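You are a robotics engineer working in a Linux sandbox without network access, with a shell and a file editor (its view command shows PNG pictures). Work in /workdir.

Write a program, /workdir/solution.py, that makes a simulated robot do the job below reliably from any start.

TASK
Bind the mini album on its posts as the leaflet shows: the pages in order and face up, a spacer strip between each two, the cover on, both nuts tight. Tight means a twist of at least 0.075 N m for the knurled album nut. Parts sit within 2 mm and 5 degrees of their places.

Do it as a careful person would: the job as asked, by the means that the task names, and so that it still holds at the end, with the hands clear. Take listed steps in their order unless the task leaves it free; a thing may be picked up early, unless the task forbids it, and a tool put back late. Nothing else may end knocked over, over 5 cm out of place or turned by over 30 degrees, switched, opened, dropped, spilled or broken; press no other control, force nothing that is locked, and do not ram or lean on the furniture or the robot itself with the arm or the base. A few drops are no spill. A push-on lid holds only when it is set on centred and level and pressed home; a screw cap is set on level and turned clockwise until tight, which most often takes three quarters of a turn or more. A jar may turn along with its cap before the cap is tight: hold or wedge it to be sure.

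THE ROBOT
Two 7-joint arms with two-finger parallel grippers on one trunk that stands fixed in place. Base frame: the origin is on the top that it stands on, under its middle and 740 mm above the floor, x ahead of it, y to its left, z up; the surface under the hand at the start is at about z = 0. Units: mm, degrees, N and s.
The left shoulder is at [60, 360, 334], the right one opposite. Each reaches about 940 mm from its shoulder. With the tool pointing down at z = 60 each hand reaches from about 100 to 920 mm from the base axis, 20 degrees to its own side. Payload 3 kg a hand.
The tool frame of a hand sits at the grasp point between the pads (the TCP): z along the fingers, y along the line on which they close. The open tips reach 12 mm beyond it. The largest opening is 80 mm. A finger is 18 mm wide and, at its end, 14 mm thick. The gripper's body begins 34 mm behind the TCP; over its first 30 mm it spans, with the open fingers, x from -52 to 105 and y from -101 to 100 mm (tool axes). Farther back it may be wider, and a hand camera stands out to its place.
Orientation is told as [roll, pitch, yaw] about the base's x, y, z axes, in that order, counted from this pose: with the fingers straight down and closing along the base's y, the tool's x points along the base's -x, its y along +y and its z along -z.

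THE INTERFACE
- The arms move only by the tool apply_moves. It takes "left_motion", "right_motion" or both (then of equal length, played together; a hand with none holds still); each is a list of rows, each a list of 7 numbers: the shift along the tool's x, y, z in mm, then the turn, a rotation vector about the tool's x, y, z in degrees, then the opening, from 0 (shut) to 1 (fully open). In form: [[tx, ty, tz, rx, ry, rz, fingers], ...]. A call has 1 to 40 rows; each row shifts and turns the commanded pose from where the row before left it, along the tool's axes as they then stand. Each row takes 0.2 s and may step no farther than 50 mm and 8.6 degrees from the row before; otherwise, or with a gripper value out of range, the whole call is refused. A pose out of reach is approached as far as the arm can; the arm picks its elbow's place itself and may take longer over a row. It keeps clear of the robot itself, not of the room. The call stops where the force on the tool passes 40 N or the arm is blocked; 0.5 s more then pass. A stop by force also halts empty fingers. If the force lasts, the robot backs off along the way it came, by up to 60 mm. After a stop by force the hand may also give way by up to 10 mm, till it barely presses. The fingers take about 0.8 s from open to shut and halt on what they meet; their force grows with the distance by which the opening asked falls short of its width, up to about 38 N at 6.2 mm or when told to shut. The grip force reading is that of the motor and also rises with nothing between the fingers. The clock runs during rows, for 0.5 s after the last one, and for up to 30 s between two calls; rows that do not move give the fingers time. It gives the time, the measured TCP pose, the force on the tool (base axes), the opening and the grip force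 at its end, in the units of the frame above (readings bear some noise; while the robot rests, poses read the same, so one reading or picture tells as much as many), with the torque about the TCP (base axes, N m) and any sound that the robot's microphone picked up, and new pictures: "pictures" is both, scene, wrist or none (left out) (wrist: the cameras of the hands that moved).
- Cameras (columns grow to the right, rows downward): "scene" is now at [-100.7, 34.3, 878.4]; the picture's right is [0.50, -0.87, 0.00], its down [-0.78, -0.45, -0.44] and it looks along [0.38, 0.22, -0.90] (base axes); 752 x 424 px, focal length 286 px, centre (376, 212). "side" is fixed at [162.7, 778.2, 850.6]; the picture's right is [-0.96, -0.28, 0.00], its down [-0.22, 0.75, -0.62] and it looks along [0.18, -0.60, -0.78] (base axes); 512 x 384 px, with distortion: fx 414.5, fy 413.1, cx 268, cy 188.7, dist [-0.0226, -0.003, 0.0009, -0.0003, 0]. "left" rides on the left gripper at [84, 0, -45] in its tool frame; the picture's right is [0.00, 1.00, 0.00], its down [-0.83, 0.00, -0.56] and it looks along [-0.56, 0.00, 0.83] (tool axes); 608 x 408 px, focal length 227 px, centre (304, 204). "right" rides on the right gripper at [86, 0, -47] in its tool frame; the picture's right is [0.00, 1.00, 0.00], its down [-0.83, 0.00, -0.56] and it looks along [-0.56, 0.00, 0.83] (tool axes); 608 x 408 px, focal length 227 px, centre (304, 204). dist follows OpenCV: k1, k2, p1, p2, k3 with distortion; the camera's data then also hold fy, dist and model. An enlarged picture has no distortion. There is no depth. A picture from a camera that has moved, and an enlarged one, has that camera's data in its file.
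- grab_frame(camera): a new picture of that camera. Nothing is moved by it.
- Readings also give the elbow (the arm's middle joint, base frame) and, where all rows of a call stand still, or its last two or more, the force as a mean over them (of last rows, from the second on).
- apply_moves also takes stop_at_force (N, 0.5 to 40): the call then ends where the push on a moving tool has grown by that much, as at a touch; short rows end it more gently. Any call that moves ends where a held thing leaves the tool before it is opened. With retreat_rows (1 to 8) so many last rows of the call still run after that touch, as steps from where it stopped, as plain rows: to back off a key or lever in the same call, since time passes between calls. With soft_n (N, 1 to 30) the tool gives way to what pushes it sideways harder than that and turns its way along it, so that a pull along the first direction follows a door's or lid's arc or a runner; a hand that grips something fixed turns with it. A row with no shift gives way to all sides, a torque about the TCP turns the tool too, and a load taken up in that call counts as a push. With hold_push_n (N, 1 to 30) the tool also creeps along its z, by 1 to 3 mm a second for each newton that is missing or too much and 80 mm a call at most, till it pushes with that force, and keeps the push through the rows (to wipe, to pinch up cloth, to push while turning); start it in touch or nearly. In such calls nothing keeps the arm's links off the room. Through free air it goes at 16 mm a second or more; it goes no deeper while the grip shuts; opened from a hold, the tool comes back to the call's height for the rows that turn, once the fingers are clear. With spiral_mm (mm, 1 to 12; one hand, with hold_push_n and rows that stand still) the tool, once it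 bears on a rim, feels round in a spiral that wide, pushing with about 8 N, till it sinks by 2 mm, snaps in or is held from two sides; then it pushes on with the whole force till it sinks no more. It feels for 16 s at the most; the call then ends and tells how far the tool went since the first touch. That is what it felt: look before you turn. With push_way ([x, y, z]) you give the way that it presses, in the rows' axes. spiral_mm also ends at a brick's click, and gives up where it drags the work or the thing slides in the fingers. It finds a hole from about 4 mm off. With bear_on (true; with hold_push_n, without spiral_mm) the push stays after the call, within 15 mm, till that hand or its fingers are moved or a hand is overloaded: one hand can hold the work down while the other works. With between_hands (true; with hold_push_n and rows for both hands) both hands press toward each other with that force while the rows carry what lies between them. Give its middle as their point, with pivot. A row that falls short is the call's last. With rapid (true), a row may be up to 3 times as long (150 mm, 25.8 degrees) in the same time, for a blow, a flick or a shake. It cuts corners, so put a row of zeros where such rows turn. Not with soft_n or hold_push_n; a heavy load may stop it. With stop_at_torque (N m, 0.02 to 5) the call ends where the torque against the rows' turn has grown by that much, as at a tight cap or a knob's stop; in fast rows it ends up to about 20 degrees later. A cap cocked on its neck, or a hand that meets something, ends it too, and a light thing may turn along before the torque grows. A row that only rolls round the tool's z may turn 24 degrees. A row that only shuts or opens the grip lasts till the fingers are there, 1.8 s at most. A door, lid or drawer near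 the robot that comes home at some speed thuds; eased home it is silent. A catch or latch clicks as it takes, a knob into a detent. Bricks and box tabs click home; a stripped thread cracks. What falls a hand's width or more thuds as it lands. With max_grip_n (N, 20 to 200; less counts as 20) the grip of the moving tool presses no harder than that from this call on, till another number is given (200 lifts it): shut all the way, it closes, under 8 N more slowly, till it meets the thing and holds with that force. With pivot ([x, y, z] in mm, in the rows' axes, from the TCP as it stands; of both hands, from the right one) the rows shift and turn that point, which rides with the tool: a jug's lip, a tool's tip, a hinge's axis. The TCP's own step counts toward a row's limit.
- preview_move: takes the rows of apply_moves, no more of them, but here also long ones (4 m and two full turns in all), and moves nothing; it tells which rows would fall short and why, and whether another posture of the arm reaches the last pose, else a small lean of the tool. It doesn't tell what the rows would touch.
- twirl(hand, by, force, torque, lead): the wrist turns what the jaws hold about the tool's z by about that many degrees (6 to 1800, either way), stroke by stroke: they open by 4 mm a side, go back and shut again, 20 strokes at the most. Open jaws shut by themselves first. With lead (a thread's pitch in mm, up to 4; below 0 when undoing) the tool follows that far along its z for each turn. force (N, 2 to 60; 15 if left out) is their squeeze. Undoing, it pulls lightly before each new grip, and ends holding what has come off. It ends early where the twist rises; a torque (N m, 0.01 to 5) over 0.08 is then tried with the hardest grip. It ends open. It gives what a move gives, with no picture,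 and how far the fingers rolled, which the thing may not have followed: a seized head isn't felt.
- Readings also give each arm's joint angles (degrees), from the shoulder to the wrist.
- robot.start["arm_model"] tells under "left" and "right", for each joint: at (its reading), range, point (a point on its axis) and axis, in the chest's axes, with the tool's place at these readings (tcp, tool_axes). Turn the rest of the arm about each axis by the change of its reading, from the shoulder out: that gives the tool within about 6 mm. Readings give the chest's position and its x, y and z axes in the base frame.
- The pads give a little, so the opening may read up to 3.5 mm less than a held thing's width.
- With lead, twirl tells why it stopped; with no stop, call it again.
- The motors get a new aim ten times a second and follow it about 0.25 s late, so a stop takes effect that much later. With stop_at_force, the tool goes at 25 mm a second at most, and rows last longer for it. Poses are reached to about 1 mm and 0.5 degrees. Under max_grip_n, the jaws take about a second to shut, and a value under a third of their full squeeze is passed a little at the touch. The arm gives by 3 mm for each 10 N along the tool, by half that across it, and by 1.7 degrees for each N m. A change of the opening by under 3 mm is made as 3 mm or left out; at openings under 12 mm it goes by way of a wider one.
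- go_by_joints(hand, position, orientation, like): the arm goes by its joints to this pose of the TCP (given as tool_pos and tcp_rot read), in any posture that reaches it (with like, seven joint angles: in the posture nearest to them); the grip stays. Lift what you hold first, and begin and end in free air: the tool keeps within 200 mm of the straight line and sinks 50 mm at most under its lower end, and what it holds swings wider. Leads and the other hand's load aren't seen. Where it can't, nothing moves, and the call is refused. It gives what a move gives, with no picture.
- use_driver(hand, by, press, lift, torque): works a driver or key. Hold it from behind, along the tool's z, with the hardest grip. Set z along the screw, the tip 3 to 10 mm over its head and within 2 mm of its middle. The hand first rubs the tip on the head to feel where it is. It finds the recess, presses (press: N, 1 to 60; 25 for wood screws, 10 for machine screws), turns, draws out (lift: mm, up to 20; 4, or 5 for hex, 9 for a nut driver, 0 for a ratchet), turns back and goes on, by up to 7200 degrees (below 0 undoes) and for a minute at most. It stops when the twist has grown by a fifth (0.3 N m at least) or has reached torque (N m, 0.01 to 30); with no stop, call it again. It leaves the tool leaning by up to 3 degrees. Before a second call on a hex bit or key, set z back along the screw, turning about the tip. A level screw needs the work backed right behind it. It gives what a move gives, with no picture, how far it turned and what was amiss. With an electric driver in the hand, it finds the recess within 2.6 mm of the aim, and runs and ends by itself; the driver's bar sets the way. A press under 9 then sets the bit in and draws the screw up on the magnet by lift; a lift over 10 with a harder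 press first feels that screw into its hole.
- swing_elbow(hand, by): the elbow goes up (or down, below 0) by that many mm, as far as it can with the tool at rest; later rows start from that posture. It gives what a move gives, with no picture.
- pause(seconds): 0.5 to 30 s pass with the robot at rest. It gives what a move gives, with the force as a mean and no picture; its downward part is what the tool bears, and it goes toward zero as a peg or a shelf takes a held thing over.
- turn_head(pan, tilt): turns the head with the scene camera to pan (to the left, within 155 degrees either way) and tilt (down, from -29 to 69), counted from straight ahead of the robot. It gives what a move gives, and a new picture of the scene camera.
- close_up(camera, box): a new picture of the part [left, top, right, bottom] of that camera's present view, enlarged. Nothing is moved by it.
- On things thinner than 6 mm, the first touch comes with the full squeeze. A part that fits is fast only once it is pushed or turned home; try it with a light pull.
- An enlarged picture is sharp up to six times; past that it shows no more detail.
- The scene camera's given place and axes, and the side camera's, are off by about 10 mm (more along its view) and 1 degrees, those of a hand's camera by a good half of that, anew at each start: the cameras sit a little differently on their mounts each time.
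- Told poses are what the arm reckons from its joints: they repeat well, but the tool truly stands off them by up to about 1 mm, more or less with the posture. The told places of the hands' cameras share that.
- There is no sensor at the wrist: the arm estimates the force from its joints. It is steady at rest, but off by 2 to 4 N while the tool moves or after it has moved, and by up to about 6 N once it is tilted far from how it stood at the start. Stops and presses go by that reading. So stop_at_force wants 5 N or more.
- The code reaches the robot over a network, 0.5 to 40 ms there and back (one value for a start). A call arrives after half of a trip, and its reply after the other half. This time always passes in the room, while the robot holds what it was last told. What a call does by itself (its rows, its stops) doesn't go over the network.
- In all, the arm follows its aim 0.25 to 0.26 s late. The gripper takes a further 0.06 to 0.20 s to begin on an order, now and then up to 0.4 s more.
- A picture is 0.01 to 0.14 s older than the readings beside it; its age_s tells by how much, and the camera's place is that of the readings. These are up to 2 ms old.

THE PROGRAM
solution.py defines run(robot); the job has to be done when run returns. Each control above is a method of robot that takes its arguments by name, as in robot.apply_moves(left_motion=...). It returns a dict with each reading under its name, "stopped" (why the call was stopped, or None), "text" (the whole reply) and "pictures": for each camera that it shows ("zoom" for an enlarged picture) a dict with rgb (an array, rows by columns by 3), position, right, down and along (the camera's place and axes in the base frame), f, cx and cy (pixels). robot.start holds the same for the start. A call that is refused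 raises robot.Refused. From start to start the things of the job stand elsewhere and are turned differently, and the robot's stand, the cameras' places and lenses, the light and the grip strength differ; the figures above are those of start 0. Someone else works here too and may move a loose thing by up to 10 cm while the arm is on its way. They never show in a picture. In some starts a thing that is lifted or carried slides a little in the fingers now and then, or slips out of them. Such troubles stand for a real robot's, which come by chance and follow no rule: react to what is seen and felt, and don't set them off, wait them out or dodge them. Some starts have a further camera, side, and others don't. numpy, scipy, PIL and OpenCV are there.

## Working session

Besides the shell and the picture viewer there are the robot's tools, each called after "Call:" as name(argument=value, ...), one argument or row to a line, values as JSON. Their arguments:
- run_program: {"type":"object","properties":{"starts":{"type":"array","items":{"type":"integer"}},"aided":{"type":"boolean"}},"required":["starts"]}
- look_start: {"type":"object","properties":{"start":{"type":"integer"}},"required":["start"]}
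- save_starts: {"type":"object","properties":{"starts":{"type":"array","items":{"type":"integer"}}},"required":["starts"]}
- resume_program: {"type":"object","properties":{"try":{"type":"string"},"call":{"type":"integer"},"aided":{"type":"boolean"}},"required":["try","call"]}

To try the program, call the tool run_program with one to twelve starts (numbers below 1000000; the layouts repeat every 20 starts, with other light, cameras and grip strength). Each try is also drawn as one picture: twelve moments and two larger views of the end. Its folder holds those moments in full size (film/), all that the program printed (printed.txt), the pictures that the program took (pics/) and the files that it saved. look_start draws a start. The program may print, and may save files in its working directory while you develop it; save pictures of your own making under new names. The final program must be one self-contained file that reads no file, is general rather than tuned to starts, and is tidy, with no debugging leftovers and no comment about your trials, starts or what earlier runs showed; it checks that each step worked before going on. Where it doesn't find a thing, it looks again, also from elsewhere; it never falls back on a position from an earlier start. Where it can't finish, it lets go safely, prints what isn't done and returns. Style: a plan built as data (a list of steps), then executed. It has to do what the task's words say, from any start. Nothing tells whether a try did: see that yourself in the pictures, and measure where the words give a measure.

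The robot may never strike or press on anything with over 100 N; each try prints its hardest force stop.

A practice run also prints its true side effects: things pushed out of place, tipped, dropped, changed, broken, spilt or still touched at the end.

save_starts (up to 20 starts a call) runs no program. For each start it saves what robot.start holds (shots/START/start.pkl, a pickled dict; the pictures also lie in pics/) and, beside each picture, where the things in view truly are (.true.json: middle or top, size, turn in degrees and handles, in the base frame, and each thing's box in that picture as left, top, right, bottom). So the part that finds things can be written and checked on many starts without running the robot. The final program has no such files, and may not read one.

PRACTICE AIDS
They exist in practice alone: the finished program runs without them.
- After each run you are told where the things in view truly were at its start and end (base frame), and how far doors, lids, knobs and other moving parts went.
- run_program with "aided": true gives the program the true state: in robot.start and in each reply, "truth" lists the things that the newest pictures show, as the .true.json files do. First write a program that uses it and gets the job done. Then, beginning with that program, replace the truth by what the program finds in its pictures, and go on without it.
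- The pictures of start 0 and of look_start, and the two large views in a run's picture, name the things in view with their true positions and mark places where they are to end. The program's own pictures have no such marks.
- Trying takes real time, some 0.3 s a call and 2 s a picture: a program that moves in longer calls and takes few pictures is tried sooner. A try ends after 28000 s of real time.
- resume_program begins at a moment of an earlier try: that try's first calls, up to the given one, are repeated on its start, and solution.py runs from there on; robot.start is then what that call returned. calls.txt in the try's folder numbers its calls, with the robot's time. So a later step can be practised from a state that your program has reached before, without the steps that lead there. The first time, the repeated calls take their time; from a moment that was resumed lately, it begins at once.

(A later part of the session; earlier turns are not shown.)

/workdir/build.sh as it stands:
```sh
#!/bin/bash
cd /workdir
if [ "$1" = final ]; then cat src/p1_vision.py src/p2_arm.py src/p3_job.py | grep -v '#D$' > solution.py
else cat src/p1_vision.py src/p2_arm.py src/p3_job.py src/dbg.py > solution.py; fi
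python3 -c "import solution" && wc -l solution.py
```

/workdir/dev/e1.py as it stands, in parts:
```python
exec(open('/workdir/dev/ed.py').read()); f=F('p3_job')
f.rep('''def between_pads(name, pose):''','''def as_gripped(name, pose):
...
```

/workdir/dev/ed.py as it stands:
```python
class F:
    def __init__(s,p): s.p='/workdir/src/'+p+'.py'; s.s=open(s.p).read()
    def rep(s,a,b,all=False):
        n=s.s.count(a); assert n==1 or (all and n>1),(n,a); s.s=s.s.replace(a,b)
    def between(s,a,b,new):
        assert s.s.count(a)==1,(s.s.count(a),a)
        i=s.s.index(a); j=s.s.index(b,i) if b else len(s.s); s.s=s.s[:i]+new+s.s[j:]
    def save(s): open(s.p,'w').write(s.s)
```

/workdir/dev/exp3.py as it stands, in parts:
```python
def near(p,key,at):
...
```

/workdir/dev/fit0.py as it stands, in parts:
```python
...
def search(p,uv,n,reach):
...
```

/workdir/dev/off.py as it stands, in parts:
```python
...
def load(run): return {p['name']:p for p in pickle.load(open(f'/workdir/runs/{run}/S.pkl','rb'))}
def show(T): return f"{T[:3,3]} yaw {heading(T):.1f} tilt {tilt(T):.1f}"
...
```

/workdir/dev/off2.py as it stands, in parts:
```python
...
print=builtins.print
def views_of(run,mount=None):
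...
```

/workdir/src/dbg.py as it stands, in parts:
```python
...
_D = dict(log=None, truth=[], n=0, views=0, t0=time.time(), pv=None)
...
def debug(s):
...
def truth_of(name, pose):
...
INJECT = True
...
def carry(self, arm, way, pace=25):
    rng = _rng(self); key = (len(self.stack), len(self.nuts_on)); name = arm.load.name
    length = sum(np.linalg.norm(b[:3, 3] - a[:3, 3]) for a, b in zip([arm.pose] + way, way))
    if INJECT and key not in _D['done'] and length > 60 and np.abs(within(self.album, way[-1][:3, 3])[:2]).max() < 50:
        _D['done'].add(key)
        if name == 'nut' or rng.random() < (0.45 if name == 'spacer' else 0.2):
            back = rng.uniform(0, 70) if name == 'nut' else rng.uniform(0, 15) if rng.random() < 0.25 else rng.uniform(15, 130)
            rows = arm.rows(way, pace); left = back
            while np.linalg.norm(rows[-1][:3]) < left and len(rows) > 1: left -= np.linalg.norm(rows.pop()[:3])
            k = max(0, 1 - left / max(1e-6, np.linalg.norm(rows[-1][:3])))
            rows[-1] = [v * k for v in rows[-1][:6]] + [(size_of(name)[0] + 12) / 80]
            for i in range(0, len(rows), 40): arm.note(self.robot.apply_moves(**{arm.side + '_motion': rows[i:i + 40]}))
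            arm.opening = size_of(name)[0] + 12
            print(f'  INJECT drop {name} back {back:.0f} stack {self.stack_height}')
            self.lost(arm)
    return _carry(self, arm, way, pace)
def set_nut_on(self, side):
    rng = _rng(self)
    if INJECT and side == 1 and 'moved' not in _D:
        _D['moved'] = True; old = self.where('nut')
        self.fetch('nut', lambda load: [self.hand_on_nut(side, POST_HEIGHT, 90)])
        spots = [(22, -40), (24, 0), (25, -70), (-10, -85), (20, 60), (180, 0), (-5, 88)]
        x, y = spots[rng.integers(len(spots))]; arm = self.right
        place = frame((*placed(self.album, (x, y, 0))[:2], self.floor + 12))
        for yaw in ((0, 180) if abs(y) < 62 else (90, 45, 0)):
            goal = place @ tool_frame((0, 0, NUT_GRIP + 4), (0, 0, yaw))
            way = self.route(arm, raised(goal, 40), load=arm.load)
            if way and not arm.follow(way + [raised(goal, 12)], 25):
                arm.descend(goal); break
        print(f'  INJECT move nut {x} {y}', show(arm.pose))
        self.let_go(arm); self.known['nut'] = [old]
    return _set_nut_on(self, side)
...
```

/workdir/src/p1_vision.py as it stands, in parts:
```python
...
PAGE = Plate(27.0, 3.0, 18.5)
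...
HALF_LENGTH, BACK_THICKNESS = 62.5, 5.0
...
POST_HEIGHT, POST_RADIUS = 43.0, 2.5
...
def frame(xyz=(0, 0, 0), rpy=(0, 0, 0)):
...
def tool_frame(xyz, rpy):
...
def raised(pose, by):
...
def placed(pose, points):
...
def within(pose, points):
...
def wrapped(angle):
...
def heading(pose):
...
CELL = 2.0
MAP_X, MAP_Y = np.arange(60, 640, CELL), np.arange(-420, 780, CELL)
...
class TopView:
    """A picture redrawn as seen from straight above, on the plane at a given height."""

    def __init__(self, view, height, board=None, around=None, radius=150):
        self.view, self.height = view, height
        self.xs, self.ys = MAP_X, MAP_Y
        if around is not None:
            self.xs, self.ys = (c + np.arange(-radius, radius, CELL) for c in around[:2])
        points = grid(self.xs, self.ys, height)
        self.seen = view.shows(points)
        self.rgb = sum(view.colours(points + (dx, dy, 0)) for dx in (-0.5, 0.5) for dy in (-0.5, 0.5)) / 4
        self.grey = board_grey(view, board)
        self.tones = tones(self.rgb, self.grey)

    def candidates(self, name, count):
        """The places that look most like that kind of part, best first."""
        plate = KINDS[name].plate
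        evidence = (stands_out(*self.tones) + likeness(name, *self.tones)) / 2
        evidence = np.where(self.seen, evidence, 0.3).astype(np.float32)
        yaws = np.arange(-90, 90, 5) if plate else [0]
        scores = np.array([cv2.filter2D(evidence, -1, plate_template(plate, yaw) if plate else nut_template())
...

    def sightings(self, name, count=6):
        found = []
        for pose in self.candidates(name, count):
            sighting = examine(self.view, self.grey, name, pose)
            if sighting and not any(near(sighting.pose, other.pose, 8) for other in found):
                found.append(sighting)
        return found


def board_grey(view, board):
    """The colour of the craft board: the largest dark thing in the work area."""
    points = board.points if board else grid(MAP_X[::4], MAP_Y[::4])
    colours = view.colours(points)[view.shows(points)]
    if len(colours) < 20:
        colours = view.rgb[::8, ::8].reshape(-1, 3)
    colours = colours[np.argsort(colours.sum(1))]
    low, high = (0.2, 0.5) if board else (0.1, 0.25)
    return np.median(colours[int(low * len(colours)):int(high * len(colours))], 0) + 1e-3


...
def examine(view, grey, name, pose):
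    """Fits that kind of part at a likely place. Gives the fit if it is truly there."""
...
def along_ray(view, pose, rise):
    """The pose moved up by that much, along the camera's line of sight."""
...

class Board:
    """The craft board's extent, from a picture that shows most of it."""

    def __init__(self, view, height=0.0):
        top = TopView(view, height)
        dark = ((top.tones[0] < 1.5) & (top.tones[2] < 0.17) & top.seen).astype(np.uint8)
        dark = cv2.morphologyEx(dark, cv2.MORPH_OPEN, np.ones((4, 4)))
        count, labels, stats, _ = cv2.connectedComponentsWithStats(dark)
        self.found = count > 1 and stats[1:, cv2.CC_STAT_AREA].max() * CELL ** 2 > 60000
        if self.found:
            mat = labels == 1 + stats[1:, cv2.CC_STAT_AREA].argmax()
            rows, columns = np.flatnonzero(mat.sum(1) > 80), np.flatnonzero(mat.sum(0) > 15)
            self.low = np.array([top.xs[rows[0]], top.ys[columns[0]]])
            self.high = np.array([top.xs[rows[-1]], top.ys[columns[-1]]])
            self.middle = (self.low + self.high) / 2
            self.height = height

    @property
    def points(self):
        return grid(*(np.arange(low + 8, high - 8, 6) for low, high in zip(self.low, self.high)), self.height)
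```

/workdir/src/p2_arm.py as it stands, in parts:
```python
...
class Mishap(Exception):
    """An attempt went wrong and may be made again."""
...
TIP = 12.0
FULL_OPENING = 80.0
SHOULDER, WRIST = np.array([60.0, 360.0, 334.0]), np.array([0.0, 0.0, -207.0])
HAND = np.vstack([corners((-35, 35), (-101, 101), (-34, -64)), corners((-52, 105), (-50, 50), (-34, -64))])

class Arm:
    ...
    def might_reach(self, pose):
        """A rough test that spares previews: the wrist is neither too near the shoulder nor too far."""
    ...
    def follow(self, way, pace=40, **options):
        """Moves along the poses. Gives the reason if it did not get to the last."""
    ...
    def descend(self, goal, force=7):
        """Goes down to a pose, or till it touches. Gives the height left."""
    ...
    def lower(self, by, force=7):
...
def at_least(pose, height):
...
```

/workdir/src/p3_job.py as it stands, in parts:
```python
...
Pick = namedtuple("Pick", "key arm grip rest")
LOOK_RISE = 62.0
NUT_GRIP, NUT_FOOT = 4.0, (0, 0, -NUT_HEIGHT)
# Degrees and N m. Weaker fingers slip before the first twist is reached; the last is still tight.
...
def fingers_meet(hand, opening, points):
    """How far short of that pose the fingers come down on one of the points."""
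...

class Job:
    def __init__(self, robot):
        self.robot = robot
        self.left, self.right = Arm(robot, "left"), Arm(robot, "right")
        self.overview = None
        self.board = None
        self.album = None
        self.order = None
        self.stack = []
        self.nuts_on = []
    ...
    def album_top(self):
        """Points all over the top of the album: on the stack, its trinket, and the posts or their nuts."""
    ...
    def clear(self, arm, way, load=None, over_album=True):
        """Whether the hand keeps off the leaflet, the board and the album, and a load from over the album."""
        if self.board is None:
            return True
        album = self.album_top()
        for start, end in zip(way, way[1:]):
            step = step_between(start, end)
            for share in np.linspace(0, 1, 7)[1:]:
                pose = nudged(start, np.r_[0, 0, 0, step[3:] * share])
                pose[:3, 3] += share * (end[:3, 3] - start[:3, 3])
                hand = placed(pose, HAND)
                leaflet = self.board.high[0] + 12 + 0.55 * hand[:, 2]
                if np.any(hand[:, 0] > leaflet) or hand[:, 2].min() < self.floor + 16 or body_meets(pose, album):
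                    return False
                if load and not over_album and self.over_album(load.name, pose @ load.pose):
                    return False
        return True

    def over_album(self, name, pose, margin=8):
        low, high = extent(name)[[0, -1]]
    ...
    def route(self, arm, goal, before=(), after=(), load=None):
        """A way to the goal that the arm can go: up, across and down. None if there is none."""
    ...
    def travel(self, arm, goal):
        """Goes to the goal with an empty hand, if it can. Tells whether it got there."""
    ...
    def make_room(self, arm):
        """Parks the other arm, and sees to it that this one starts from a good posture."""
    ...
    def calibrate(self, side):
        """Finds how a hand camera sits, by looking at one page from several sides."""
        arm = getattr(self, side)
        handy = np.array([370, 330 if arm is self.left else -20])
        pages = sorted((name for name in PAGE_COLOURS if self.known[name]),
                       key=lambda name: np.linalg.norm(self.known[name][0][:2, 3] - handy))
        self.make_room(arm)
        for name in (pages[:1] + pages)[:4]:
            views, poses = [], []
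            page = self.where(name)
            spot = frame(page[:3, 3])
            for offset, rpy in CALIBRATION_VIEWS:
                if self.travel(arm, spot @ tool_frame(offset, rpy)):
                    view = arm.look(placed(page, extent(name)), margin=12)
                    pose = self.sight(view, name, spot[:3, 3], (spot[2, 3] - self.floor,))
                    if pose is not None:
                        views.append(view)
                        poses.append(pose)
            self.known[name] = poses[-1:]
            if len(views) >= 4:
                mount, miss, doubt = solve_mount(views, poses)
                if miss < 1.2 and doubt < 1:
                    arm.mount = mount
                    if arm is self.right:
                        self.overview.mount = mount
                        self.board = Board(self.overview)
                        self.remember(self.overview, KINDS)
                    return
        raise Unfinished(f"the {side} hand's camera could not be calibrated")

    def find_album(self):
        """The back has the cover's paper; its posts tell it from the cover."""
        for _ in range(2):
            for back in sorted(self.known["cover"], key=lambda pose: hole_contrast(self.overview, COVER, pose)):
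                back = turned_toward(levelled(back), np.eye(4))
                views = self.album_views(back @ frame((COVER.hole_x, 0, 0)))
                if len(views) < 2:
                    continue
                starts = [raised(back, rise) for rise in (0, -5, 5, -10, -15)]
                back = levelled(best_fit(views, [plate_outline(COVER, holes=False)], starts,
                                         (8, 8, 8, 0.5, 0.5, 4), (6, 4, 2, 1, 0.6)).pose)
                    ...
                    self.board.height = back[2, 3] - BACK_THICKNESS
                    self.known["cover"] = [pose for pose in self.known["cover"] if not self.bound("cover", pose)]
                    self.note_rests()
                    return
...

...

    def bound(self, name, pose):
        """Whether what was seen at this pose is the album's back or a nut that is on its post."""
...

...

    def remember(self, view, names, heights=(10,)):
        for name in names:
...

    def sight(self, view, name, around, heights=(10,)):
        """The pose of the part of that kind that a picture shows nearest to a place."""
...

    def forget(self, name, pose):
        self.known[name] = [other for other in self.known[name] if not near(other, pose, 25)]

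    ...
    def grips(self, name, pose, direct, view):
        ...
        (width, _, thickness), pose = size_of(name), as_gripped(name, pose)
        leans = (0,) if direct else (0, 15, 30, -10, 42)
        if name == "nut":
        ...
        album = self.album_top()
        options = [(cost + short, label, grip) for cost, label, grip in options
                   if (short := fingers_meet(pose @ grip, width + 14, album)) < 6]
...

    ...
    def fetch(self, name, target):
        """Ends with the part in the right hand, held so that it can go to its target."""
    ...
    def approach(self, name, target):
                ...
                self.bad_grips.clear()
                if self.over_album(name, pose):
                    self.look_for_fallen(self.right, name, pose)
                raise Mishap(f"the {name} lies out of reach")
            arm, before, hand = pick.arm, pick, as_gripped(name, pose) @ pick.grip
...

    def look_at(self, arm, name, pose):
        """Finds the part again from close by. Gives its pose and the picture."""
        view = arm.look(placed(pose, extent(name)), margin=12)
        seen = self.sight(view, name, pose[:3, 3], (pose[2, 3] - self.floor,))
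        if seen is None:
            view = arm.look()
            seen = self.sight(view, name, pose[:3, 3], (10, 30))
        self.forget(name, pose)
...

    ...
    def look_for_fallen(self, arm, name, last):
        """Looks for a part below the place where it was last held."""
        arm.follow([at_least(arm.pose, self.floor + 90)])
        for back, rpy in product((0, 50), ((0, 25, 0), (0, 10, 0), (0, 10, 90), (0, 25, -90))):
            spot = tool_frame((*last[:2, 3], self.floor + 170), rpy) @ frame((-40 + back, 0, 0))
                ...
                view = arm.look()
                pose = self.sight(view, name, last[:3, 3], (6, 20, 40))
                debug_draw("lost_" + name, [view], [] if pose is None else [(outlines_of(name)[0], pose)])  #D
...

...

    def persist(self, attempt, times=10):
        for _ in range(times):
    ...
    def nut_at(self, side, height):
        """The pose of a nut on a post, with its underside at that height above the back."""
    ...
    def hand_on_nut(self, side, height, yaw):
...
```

View /workdir/dev/a.png

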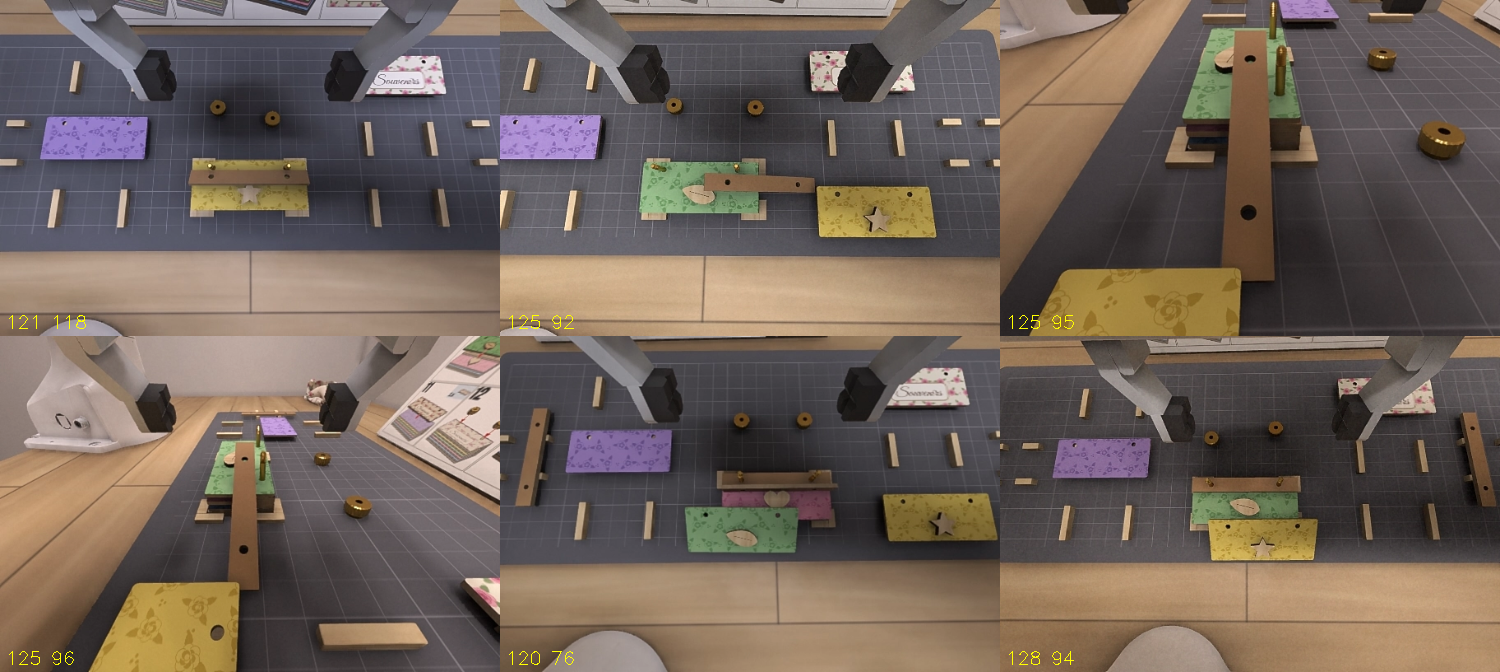

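```bash
cd /workdir; f(){ grep -v "    view\|    drawn\|^  t \|  gap \|by joints" runs/$1/log.txt | grep -m1 -B$3 -A$4 "$2" | sed 's/stopped in row \([0-9]*\) ([a-z ]*): the force on the tool changed.*/force row \1/' | cut -c1-160; echo; }; f 021_start139 "did not get hold" 6 16; f 021_start137 "is taken" 7 0; f 021_start137 "nut has moved" 5 0;  f 021_start126 "no good grip" 14 0
```

```text
Step 12: put on spacer 3   [570s]
  choice ('left', False, (0, 25, 90)) [-43.9, -28.5, -0.1, 152.2, -0.1, 56.3, 0.9]
  look spacer [283.8 415.8 18.3] h-90.2 t1.2  TRUE [285.0, 415.0, 16.0] y0.0 t0 z[14.0, 18.0]
  choice ('left', False, (0, 25, 90)) [-72.8, -45.0, 90.7, 173.2, 84.0, 45.5, -62.8]
  close spacer [283.8 415.8 18.3] h-90.2 t0.9 s 0.99  TRUE [285.0, 415.0, 16.0] y0.0 t0 z[14.0, 18.0]
  grip overlap 6.5 width 21.8 hand [308.8 415.3 22.6] h0.0 t0.1
  Trying again: the fingers did not get hold of the spacer   [609s]
  choice ('left', False, (0, 25, -90)) [-44.1, -28.5, 0.0, 152.1, 0.2, 56.4, 0.7]
  look spacer [284.1 416.1 18.6] h-90.3 t0.4  TRUE [285.0, 415.0, 16.0] y0.0 t0 z[14.0, 18.0]
  choice ('left', False, (0, 25, -90)) [-73.5, -45.5, 91.0, 173.3, 84.1, 45.9, 116.0]
  close spacer [283.9 416.2 18.3] h-90.3 t0.1 s 0.98  TRUE [285.0, 415.0, 16.0] y0.0 t0 z[14.0, 18.0]
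  grip overlap 7.6 width 21.8 hand [308.8 415.1 23.0] h180.0 t0.1
  Trying again: the fingers did not get hold of the spacer   [663s]
  choice ('left', False, (-10, 0, -90)) [-43.8, -28.6, -0.3, 152.2, 0.0, 56.3, 0.8]
  look spacer [283.9 415.6 18.4] h-90.2 t0.1  TRUE [285.0, 415.0, 16.0] y0.0 t0 z[14.0, 18.0]
  choice ('left', False, (-10, 0, -90)) [-73.2, -67.5, 95.0, 172.1, 81.9, 71.5, 118.6]
  close spacer [283.9 415.6 18.3] h-90.2 t0.0 s 0.96  TRUE [285.0, 415.0, 16.0] y0.0 t0 z[14.0, 18.0]
  grip overlap 6.9 width 16.3 hand [283.8 415.5 23.3] h179.8 t10.2
  held spacer s 0.95 change [-0.38  1.49 -0.21  0.14 -0.09 -0.02] at [290.1 -117.3 41.9] h-0.1 t0.2  TRUE [291.0, -118.0, 40.0] y90.0 t0 z[38.0, 42.0]
    stopped left [291.0 -121.3 23.4] h-89.9 t10.4 w 16.3: force row 7
  choice ('right', True, (0, 0, 90)) [53.7, 9.5, -0.3, 114.3, 0.0, 56.4, 8.3]
  look spacer [290.2 -121.7 18.9] h0.2 t0.5  TRUE [291.0, -120.0, 16.0] y90.0 t0 z[14.0, 18.0]
  choice ('right', True, (0, 0, 90)) [48.4, -0.2, -2.1, 167.9, 0.7, 12.0, -44.4]

  choice ('left', False, (30, 50, 90)) [-43.8, -28.6, -0.2, 152.3, 0.0, 56.3, 1.0]
  look pink [205.4 408.6 16.9] h0.1 t0.3  TRUE [205.0, 410.0, 18.0] y-90.0 t0 z[14.0, 21.0]
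  choice ('left', False, (30, 50, 90)) [-111.6, -84.0, 94.4, 173.7, 85.3, 112.3, -16.3]
  close pink [205.4 408.6 16.7] h0.1 t0.3 s 1.00  TRUE [205.0, 410.0, 18.0] y-90.0 t0 z[14.0, 21.0]
  grip overlap 3.7 width 53.4 hand [204.8 458.7 23.4] h90.5 t30.2
  held pink s 0.99 change [ 0.64  0.83  0.53 -0.01 -0.1  -0.28] at [290.8 30.9 41.5] h-25.6 t0.1  TRUE [290.0, 32.0, 42.0] y-116.0 t0 z[39.0, 46.0]
    stopped left [312.7 76.7 32.8] h65.2 t30.1 w 53.4: force row 4
  Trying again: the place to lay it down is taken   [390s]

Step 17: screw the first nut tight   [1671s]
  choice ('right', True, (0, 180)) [45.6, 35.0, 24.4, 110.5, -22.5, 39.1, -6.5]
  look nut [312.7 198.9 18.4] h-0.0 t0.4  TRUE [312.0, 199.0, 12.0] y-24.0 t0 z[6.0, 18.0]
  choice ('right', True, (0, 180)) [28.3, 41.4, 39.0, 110.5, -38.4, 41.9, -89.8]
  close nut [311.3 197.6 18.9] h-0.0 t0.5 s 0.09  TRUE [330.0, 261.0, 12.0] y-90.0 t0 z[6.0, 18.0]
  Trying again: the nut has moved   [1688s]

    stopped left [290.3 80.1 21.9] h90.4 t0.4 w 17.9: force row 5
  choice ('left', False, (0, 90)) [-43.9, -28.4, -0.2, 152.0, -0.1, 56.6, 0.8]
  look nut [290.2 80.0 18.2] h-0.0 t0.3  TRUE [290.0, 82.0, 12.0] y-115.0 t0 z[6.0, 18.0]
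  choice ('left', False, (0, 90)) [-46.2, -23.3, 109.2, 157.3, 57.8, 26.2, 99.8]
  close nut [290.2 80.1 17.9] h-0.0 t0.1 s 0.79  TRUE [290.0, 82.0, 12.0] y-115.0 t0 z[6.0, 18.0]
  grip overlap 7.3 width 17.9 hand [290.4 79.7 22.6] h89.9 t0.5
  held nut s 0.87 change [-0.28 -0.08  0.22 -0.13 -0.49 -0.01] at [375.2 80.0 43.9] h-0.0 t0.2  TRUE [375.0, 82.0, 38.0] y-114.0 t0 z[32.0, 44.0]
    stopped left [374.3 79.2 22.2] h89.9 t0.5 w 17.9: force row 5
  choice ('left', False, (0, 90)) [-43.8, -28.4, -0.1, 152.1, -0.1, 56.4, 1.0]
  look nut [374.1 79.8 18.2] h0.0 t0.2  TRUE [374.0, 81.0, 12.0] y-114.0 t0 z[6.0, 18.0]
  choice ('left', False, (0, 90)) [-80.0, -18.2, 128.6, 149.7, 37.8, 23.2, 104.9]
  close nut [374.2 79.7 17.9] h0.0 t0.1 s 0.79  TRUE [374.0, 81.0, 12.0] y-114.0 t0 z[6.0, 18.0]
  grip overlap 7.5 width 17.9 hand [374.2 78.6 22.3] h90.2 t0.4
  held nut s 0.88 change [-0.    0.88 -0.34 -0.15  0.44  0.01] at [290.6 81.4 44.2] h0.0 t0.6  TRUE [291.0, 83.0, 38.0] y-114.0 t0 z[32.0, 44.0]
  Trying again: no good grip was found   [1832s]
```

```bash
cd /workdir; dev/lg 021_start126 "Step 17" 22 | grep -v "by joints" | cut -c1-140; awk '/INJECT drop nut back 34/{f=1} f' runs/021_start126/pv.txt | cut -c1-230 | head -12; grep -n -A1 "close nut.*s 0.09" runs/021_start137/log.txt | cut -c1-60; ls runs/021_start137/*pick_nut*; cp $(ls runs/021_start137/*pick_nut* | head -1) dev/a.jpg
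```

```text
Step 17: screw the first nut tight   [1239s]
  choice ('right', True, (0, 135)) [59.6, 39.4, 12.4, 99.2, -11.6, 42.7, -12.2]
  look nut [330.3 310.3 18.7] h-0.0 t0.4  TRUE [330.0, 310.0, 12.0] y-90.0 t0 z[6.0, 18.0]
  choice ('right', True, (0, 135)) [53.0, 51.6, 19.7, 81.1, -20.0, 50.8, -56.6]
  close nut [330.4 310.1 18.4] h-0.0 t0.1 s 0.79  TRUE [330.0, 310.0, 12.0] y-90.0 t0 z[6.0, 18.0]
  grip overlap 8.6 width 17.7 hand [329.8 309.5 21.8] h135.1 t0.0
  INJECT drop nut back 34 stack 35.0   [1264s]
  LOST nut at [272.2 254.4 73.7] h-31.6 t0.4 t 822.0
  fell to [275.1 255.3 14.1] h0.0 t0.6  TRUE [274.0, 255.0, 12.0] y-122.0 t0 z[6.0, 18.0]
  Trying again: the nut slipped out of the fingers   [1273s]
  choice ('left', False, (-10, 180)) [-43.9, -28.5, -0.1, 152.2, 0.0, 56.3, 1.1]
  look nut [274.7 253.7 18.3] h0.0 t0.1  TRUE [274.0, 255.0, 12.0] y-122.0 t0 z[6.0, 18.0]
  choice ('left', False, (-10, 180)) [-37.4, -25.7, 80.8, 173.2, 61.2, 36.8, -197.2]
  close nut [274.8 253.8 18.3] h0.0 t0.0 s 0.90  TRUE [274.0, 255.0, 12.0] y-122.0 t0 z[6.0, 18.0]
  grip overlap 8.3 width 18.0 hand [276.2 254.1 21.8] h179.7 t9.8
  held nut s 0.97 change [-0.33  1.43 -0.34  0.64 -0.25  0.42] at [375.8 78.7 42.3] h-179.8 t0.9  TRUE [376.0, 80.0, 37.0] y58.0 t1 z[31.0, 
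    stopped left [373.0 81.8 21.6] h-0.6 t10.0 w 18.0: force row 5
  choice ('right', True, (0, 90)) [51.1, 9.5, 2.4, 114.2, -0.3, 56.4, 8.6]
  INJECT drop nut back 34 stack 35.0
right 4 [308.5 254.4 159.7] h-0.0 t25.0 every row is in reach
  Trying again: the nut slipped out of the fingers
right 3 [410.0 110.0 280.0] h45.0 t0.0 every row is in reach
left 6 [276.5 255.3 18.0] h180.0 t10.0 left hand would fall short: row 3, 4, 5, 6 (row 3: the arm would meet the robot's body; short by 71.0 mm and 23.0 degrees; another posture of the arm reaches the last pose)
left 7 [276.5 255.3 18.0] h180.0 t10.0 left hand would fall short: row 5, 6, 7 (row 5: the arm would meet the robot's body; short by 116.0 mm and 31.0 degrees; another posture of the arm reaches the last pose)
left 8 [276.5 255.3 18.0] h180.0 t10.0 left hand would fall short: row 6, 7, 8 (row 6: the arm would meet the robot's body; short by 175.0 mm and 37.0 degrees; another posture of the arm reaches the last pose)
left 7 [276.5 255.3 18.0] h180.0 t10.0 left hand would fall short: row 4, 5, 6, 7 (row 4: joint 2, 4 at its end (1 is at the shoulder); short by 72.0 mm and 37.0 degrees; another posture of the arm reaches the last pose)
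left 8 [276.5 255.3 18.0] h180.0 t10.0 every row is in reach
left 13 [373.5 80.0 22.5] h-0.0 t10.0 every row is in reach
left 5 [276.5 255.3 80.0] h180.0 t10.0 left hand would fall short: row 3, 4, 5 (row 3: the arm would meet the robot's body; short by 71.0 mm and 23.0 degrees; another posture of the arm reaches the last pose)
left 6 [276.5 255.3 80.0] h180.0 t10.0 left hand would fall short: row 5, 6 (row 5: the arm would meet the robot's body; short by 116.0 mm and 31.0 degrees; another posture of the arm reaches the last pose)
581:  close nut [311.3 197.6 18.9] h-0.0 t0.5 s 0.09  TRUE [
582-    drawn d068
--
672:  close nut [274.0 148.4 20.4] h-0.0 t1.9 s 0.09  TRUE [
673-    drawn d077
runs/021_start137/d068_pick_nut.jpg
runs/021_start137/d069_pick_nut.jpg
runs/021_start137/d071_pick_nut.jpg
runs/021_start137/d075_pick_nut.jpg
runs/021_start137/d076_pick_nut.jpg
runs/021_start137/d077_pick_nut.jpg
runs/021_start137/d078_pick_nut.jpg
runs/021_start137/d079_pick_nut.jpg
runs/021_start137/d080_pick_nut.jpg
runs/021_start137/d081_pick_nut.jpg
runs/021_start137/d082_pick_nut.jpg
runs/021_start137/d083_pick_nut.jpg
runs/021_start137/d084_pick_nut.jpg
```

View /workdir/dev/a.jpg

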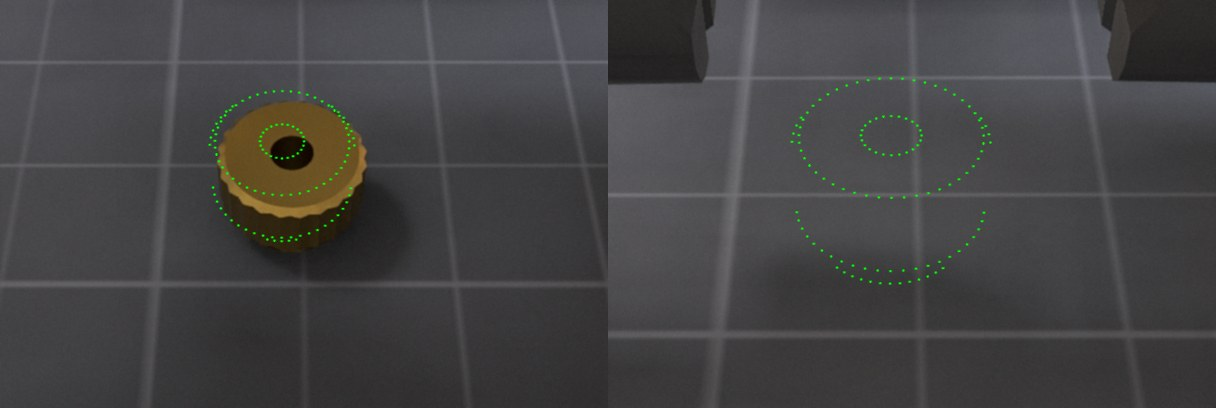

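```bash
cd /workdir; dev/lg 021_start126 "Step 17" 36 | tail -14 | cut -c1-150; awk '/INJECT drop nut back 34/{f=1} f' runs/021_start126/pv.txt | grep "^right" | cut -c1-200 | sed -n 2,12p
```

```text
  look nut [375.1 81.5 19.0] h-0.0 t0.4  TRUE [375.0, 82.0, 12.0] y58.0 t0 z[6.0, 18.0]
  choice ('right', True, (0, 90)) [50.2, 23.3, 3.9, 129.0, -3.9, 27.6, -32.9]
  look nut [375.2 81.5 18.5] h0.0 t0.3  TRUE [375.0, 82.0, 12.0] y58.0 t0 z[6.0, 18.0]
  close nut [375.2 81.6 18.3] h0.0 t0.2 s 0.80  TRUE [375.0, 82.0, 12.0] y58.0 t0 z[6.0, 18.0]
  grip overlap 8.2 width 18.0 hand [375.5 81.7 22.0] h90.3 t0.1
  held nut s 0.88 change [ 0.55 -0.2  -0.    0.46  0.95 -0.01] at [249.5 231.7 74.2] h-0.5 t1.1  TRUE [249.0, 232.0, 68.0] y57.0 t1 z[62.0, 74.0]
  held nut s 0.86 change [ 0.48  0.14  0.57  0.06 -0.01 -0.01] at [248.5 230.3 70.8] h-0.0 t1.1  TRUE [248.0, 230.0, 65.0] y57.0 t1 z[58.0, 71.0]
    stopped right [248.2 230.7 67.9] h90.2 t0.4 w 18.0: force row 2
  nut down [248.9 230.4 64.3] h-0.1 t0.9 post [248.2 230.7  66.6]
  twirl [247.9 229.4 67.2] h91.3 t0.6 w 29.3 ', tilt: [48.3, 63.4]\nfingers rolled: 360.0\nstrokes: 4' T [0.23, 0.36, 0.05]
  nut s 0.89 -0.0 -40.3 39.7 tilt 0.2 expected 41.2 stack 35.0  TRUE [248.0, 230.0, 57.0] y57.0 t0 z[51.0, 63.0]
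Step 18: screw the second nut tight   [1542s]
    by joints right [329.7 -620.0 299.5] h-44.8 t0.1 [-43.8, -28.6, -0.2, 152.3, 0.1, 56.3, 0.8] None
  choice ('left', False, (0, 135)) [-43.8, -28.4, -0.2, 152.1, -0.2, 56.4, 0.9]
right 3 [410.0 110.0 280.0] h45.0 t0.0 every row is in reach
right 4 [374.8 80.3 21.7] h90.0 t0.0 every row is in reach
right 7 [248.2 230.7 70.6] h90.0 t0.0 every row is in reach
right 3 [374.8 80.3 83.7] h90.0 t0.0 every row is in reach
right 4 [375.1 81.5 23.0] h90.0 t0.0 every row is in reach
right 7 [248.2 230.7 70.6] h90.0 t0.0 every row is in reach
right 3 [375.1 81.5 85.0] h90.0 t0.0 every row is in reach
right 3 [375.2 81.5 22.5] h90.0 t0.0 every row is in reach
right 7 [248.2 230.7 62.6] h120.0 t0.0 every row is in reach
right 3 [248.2 230.7 78.6] h90.0 t0.0 every row is in reach
right 4 [330.0 231.2 18.1] h135.0 t0.0 every row is in reach
```

```bash
cd /workdir; cp -r src src_021; cat > dev/e2.py <<'E'
exec(open('/workdir/dev/ed.py').read())
f=F('p1_vision')
f.rep('''    """A picture redrawn as seen from straight above, on the plane at a given height."""

    def __init__(self, view, height, board=None, around=None, radius=150):
        self.view, self.height = view, height
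        self.xs, self.ys = MAP_X, MAP_Y
        if around is not None:
            self.xs, self.ys = (c + np.arange(-radius, radius, CELL) for c in around[:2])
''','''    """A picture redrawn as seen from straight above, on the plane at a given height.

    With the pose at which a part is expected, only its surroundings are drawn.
    """

    def __init__(self, view, height, board=None, expected=None, radius=150):
        self.view, self.height = view, height
        self.xs, self.ys, self.hints = MAP_X, MAP_Y, []
        if expected is not None:
            self.xs, self.ys = (c + np.arange(-radius, radius, CELL) for c in expected[:2, 3])
            self.hints = [raised(expected, height - expected[2, 3])]
''')
f.between('''    def sightings(self, name, count=6):''','''def board_grey''','''    def sightings(self, name, count):
        fits = (examine(self.view, self.grey, name, pose) for pose in self.hints + self.candidates(name, count))
        return [result for result in fits if result]


''')
f.rep('''class Board:''','''def same_thing(view, first, second):
    """Whether two poses can stem from one thing. A single picture leaves its distance in doubt."""
    return near(first, second, 20) or near(along_ray(view, first, second[2, 3] - first[2, 3]), second, 9)


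class Board:''')
f.save()
f=F('p2_arm')
f.rep('''HAND = np.vstack(''','''CAMERA = np.array([86.0, 0.0, -47.0])
HAND = np.vstack(''')
f.save()
f=F('p3_job')
f.rep('''class Job:
''','''def sight_blocked(hand, spot, points):
    """Whether the hand camera's line of sight to a spot passes under any of the points."""
    gaps = points[:, None] - np.linspace(spot, placed(hand, CAMERA), 20)
    return np.any((np.linalg.norm(gaps[..., :2], axis=-1) < 5) & (gaps[..., 2] > 0))


class Job:
''')
f.rep('''pose = self.sight(view, name, spot[:3, 3], (spot[2, 3] - self.floor,))''','''pose = self.sight(view, name, page, (spot[2, 3] - self.floor,))''')
f.rep('''                    self.known["cover"] = [pose for pose in self.known["cover"] if not self.bound("cover", pose)]
''','''                    self.forget("cover", back)
''')
f.between('''    def bound(self, name, pose):''','''    def remember(''','''    def sightings(self, view, name, expected=None, heights=(10,)):
        """The poses of the loose parts of that kind in a picture, the surest first."""
        found = []
        for height in heights:
            top = TopView(view, self.floor + height, self.board, expected)
            found += top.sightings(name, 8 if name in ("spacer", "nut") else 4)
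        poses, bound = [], [self.nut_at(side, self.stack_height) for side in self.nuts_on if name == "nut"]
        for sighting in sorted(found, key=lambda sighting: -sighting.support):
            if not any(same_thing(view, sighting.pose, pose) for pose in bound + poses):
                poses.append(sighting.pose)
        return poses if name in ("spacer", "nut", "cover") else poses[:1]

''')
f.between('''    def sight(self, view, name, around''','''    def forget''','''    def sight(self, view, name, expected, heights):
        """The pose of the part of that kind that a picture shows nearest to where it is expected."""
        found = self.sightings(view, name, expected, heights)
        return min(found, key=lambda pose: np.linalg.norm(pose[:3, 3] - expected[:3, 3]), default=None)

''')
f.between('''        leans = (0,) if direct else''','''        options = [(cost + short''','''        album = self.album_top()
        if name == "nut":
            options = [(abs(yaw - 90) / 90, yaw, tool_frame((0, 0, NUT_GRIP), (0, 0, yaw - heading(pose))))
                       for yaw in (90, 135, 45, 0, 180, -45, -90, -135)]
            options = [(cost, label, grip) for cost, label, grip in options
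                       if not sight_blocked(raised(pose @ grip, 20), placed(pose, (0, 0, -3)), album)]
        else:
            depth, leans = (1.5, (0,)) if direct else (3.0, (0, 15, 30, -10, 42))
            offsets = (0, -9, 9, -43, 43) if name == "spacer" else (0, -15, 15, -28, 28)
            if not direct:
                offsets += (-25, 25, -54, 54) if name == "spacer" and self.over_album(name, pose) else (-50, 50)
            options = [(abs(offset) / 30 + abs(lean) / 12 + abs(wrapped(heading(pose) + yaw - 45)) / 400,
                        (lean, offset, yaw), tool_frame((0, offset, TIP - thickness - depth), (0, lean, yaw)))
                       for lean, offset, yaw in product(leans, offsets, (90, -90))]
''')
f.rep('''                if self.over_album(name, pose):
                    self.look_for_fallen(self.right, name, pose)
                raise Mishap(f"the {name} lies out of reach")''','''                if self.over_album(name, pose, margin=55):
                    self.pull_away(name, pose)
                raise Mishap(f"no grip fits the {name} where it lies")''')
f.rep('''    def look_at(self, arm, name, pose):''','''    def pull_away(self, name, pose):
        """Draws a part a little away from the album, with the shut fingertips pressed on it."""
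        x, y, _ = within(self.album, pose[:3, 3])
        at_end = abs(y) - HALF_LENGTH > max(0, abs(x + PAGE.hole_x) - PAGE.half_width)
        bearing = heading(self.album) + (np.copysign(90, y) if at_end else 90 - np.copysign(90, x))
        away = frame(rpy=(0, 0, bearing))[:3, 0]
        for arm, turn in product((self.right, self.left), (180, 0, 90, -90)):
            hand = tool_frame(pose[:3, 3] + 3 * away + (0, 0, TIP), (0, 0, bearing + turn))
            way = [raised(hand, 45), hand, frame(PULL * away) @ hand]
            if (turn % 180 and fingers_meet(hand, 0, self.album_top()) > 5) or not arm.might_reach(hand):
                continue
            self.make_room(arm)
            arm.opening = 0
            if not (self.route(arm, way[0], after=way[1:]) and self.travel(arm, way[0])):
                continue
            for _ in range(3):
                if arm.lower(arm.pose[2, 3] - TIP - self.floor + 2, 6) < hand[2, 3] - TIP - self.floor + 12:
                    break
                arm.follow([raised(arm.pose, 3), frame(4 * away) @ raised(arm.pose, 3)])
            debug(f"  pull {name} from {show(pose)} hand {show(arm.pose)} {arm.side}")  #D
            arm.follow([frame(PULL * away) @ arm.pose], 2, hold_push_n=5)
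            debug(f"  pulled hand {show(arm.pose)} F {arm.reply[arm.side + '_force']}")  #D
            return self.look_for_fallen(arm, name, frame(PULL * away) @ pose)

    def look_at(self, arm, name, pose):''')
f.rep('''self.sight(view, name, pose[:3, 3], (pose[2, 3] - self.floor,))''','''self.sight(view, name, pose, (pose[2, 3] - self.floor,))''')
f.rep('''self.sight(view, name, pose[:3, 3], (10, 30))''','''self.sight(view, name, pose, (10, 30))''')
f.rep('''        arm.follow([at_least(arm.pose, self.floor + 90)])
        for back, rpy''','''        arm.follow([at_least(arm.pose, self.floor + 90)], 25)
        arm.opening = FULL_OPENING
        for back, rpy''')
f.rep('''        """Looks for a part below the place where it was last held."""''','''        """Looks for a part below the place where the hand last had it."""''')
f.rep('''self.sight(view, name, last[:3, 3], (6, 20, 40))''','''self.sight(view, name, last, (6, 20, 40))''')
f.rep('''LOOK_RISE = 62.0
''','''LOOK_RISE, PULL = 62.0, 28.0
''')
f.rep("def persist(self, attempt, times=10):","def persist(self, attempt, times=14):")
f.save()
E
python3 dev/e2.py && ./build.sh && cat > dev/t121b.py <<'E'
exec(open('/workdir/dev/off2.py').read())
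import re,time
def job_of(run,step):
    j=Job.__new__(Job); ck=pickle.load(open(f'runs/{run}/ck{step:02d}.pkl','rb')); b=Board.__new__(Board); b.__dict__.update(ck['board']); ck['board']=b
    for k in ('board','album','order','stack','nuts_on','known','rests'): setattr(j,k,ck[k])
    return j
def lost_cases(run):
    log=open(f'runs/{run}/log.txt').read().split('\n'); step=0; out=[]
    for i,l in enumerate(log):
        m=re.match(r'Step (\d+)',l)
        if m: step=int(m[1])
        m=re.match(r'  LOST (\w+) at \[(\S+) (\S+) (\S+)\] h(\S+)',l)
        if m:
            n=int(re.search(r'    view (\d+)','\n'.join(log[i:]))[1])
            out.append((step,m[1],frame([float(m[k]) for k in (2,3,4)],(0,0,float(m[5]))),n))
    return out
if __name__=='__main__':
  for run in sorted(glob.glob('runs/02[01]_*')):
    run=os.path.basename(run); V=views_of(run)
    for step,name,last,n in lost_cases(run):
        j=job_of(run,step); v=V[n]; _D['truth']=v.truth; t=time.time()
        p=j.sight(v,name,last,(6,20,40))
        c=[t for t in v.truth if name in t['name'] and 'centre' in t]
        if p is None: print(run,step,name,'NONE',show(last),truth_of(name,last)); continue
        e=min(np.hypot(*(np.array(t['centre'])-p[:3,3])[:2]) for t in c)
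        if e>3.5 or np.hypot(*(p-last)[:2,3])>50: print(run,step,name,show(last)[:20],show(p),truth_of(name,p))
E
time python3 dev/t121b.py; python3 - <<'E'
exec(open('/workdir/dev/t121b.py').read().split("if __name__")[0])
j=job_of('021_start125',12); V=views_of('021_start125')
for n in (95,96): print(show(j.sight(V[n],'spacer',frame((285,100.9,30.5),(18.7,0,-0.4)),(24.5,))))
E
```

```text
1809 solution.py
021_start127 18 nut NONE [303.5 189.2 73.1] h0.1 t0.0   TRUE [286.0, 201.0, 57.0] y-143.0 t0 z[51.0, 63.0]
[282.3 101.0 31.0] h-0.1 t19.8
[282.2 101.1 31.1] h-0.1 t19.7
real	4m8.666s
user	4m7.920s
sys	0m0.324s
```

```bash
cd /workdir; cat > dev/e3.py <<'E'
exec(open('/workdir/dev/ed.py').read())
f=F('dbg')
f.rep("rng.random() < (0.45 if name == 'spacer' else 0.2):","rng.random() < (0.25 if len(self.stack) > 2 else 0):")
f.rep("back = rng.uniform(0, 70) if name == 'nut' else rng.uniform(0, 15) if rng.random() < 0.25 else rng.uniform(15, 130)","back = rng.uniform(28, 55) if name == 'nut' else rng.uniform(5, 70) if name == 'spacer' else rng.uniform(22, 45)")
f.between('''        self.fetch('nut', lambda load: [self.hand_on_nut(side, POST_HEIGHT, 90)])''','''        print(f'  INJECT move''','''        self.fetch('nut', lambda load: [self.hand_on_nut(side, POST_HEIGHT, yaw) for yaw in (90, 135)])
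        spots = [(21, -30), (21, 0), (28, -70), (-18, -76), (30, 40), (-58, 0), (-60, -20), (-5, 88), (-25, 0)]
        x, y = spots[rng.integers(len(spots))]; arm = self.right
        place = frame((*placed(self.album, (x, y, 0))[:2], self.floor + (55 if x == -25 else 32)))
        for yaw in ((0, 180) if abs(y) < 62 else (90, 45, 0)):
            goal = place @ tool_frame((0, 0, NUT_GRIP + 4), (0, 0, yaw))
            way = self.route(arm, raised(goal, 50), load=arm.load)
            if way and not arm.follow([at_least(p, 96) for p in way], 25):
                arm.descend(goal); break
''')
f.save()
E
python3 dev/e3.py && ./build.sh
```

```text
1809 solution.py
```

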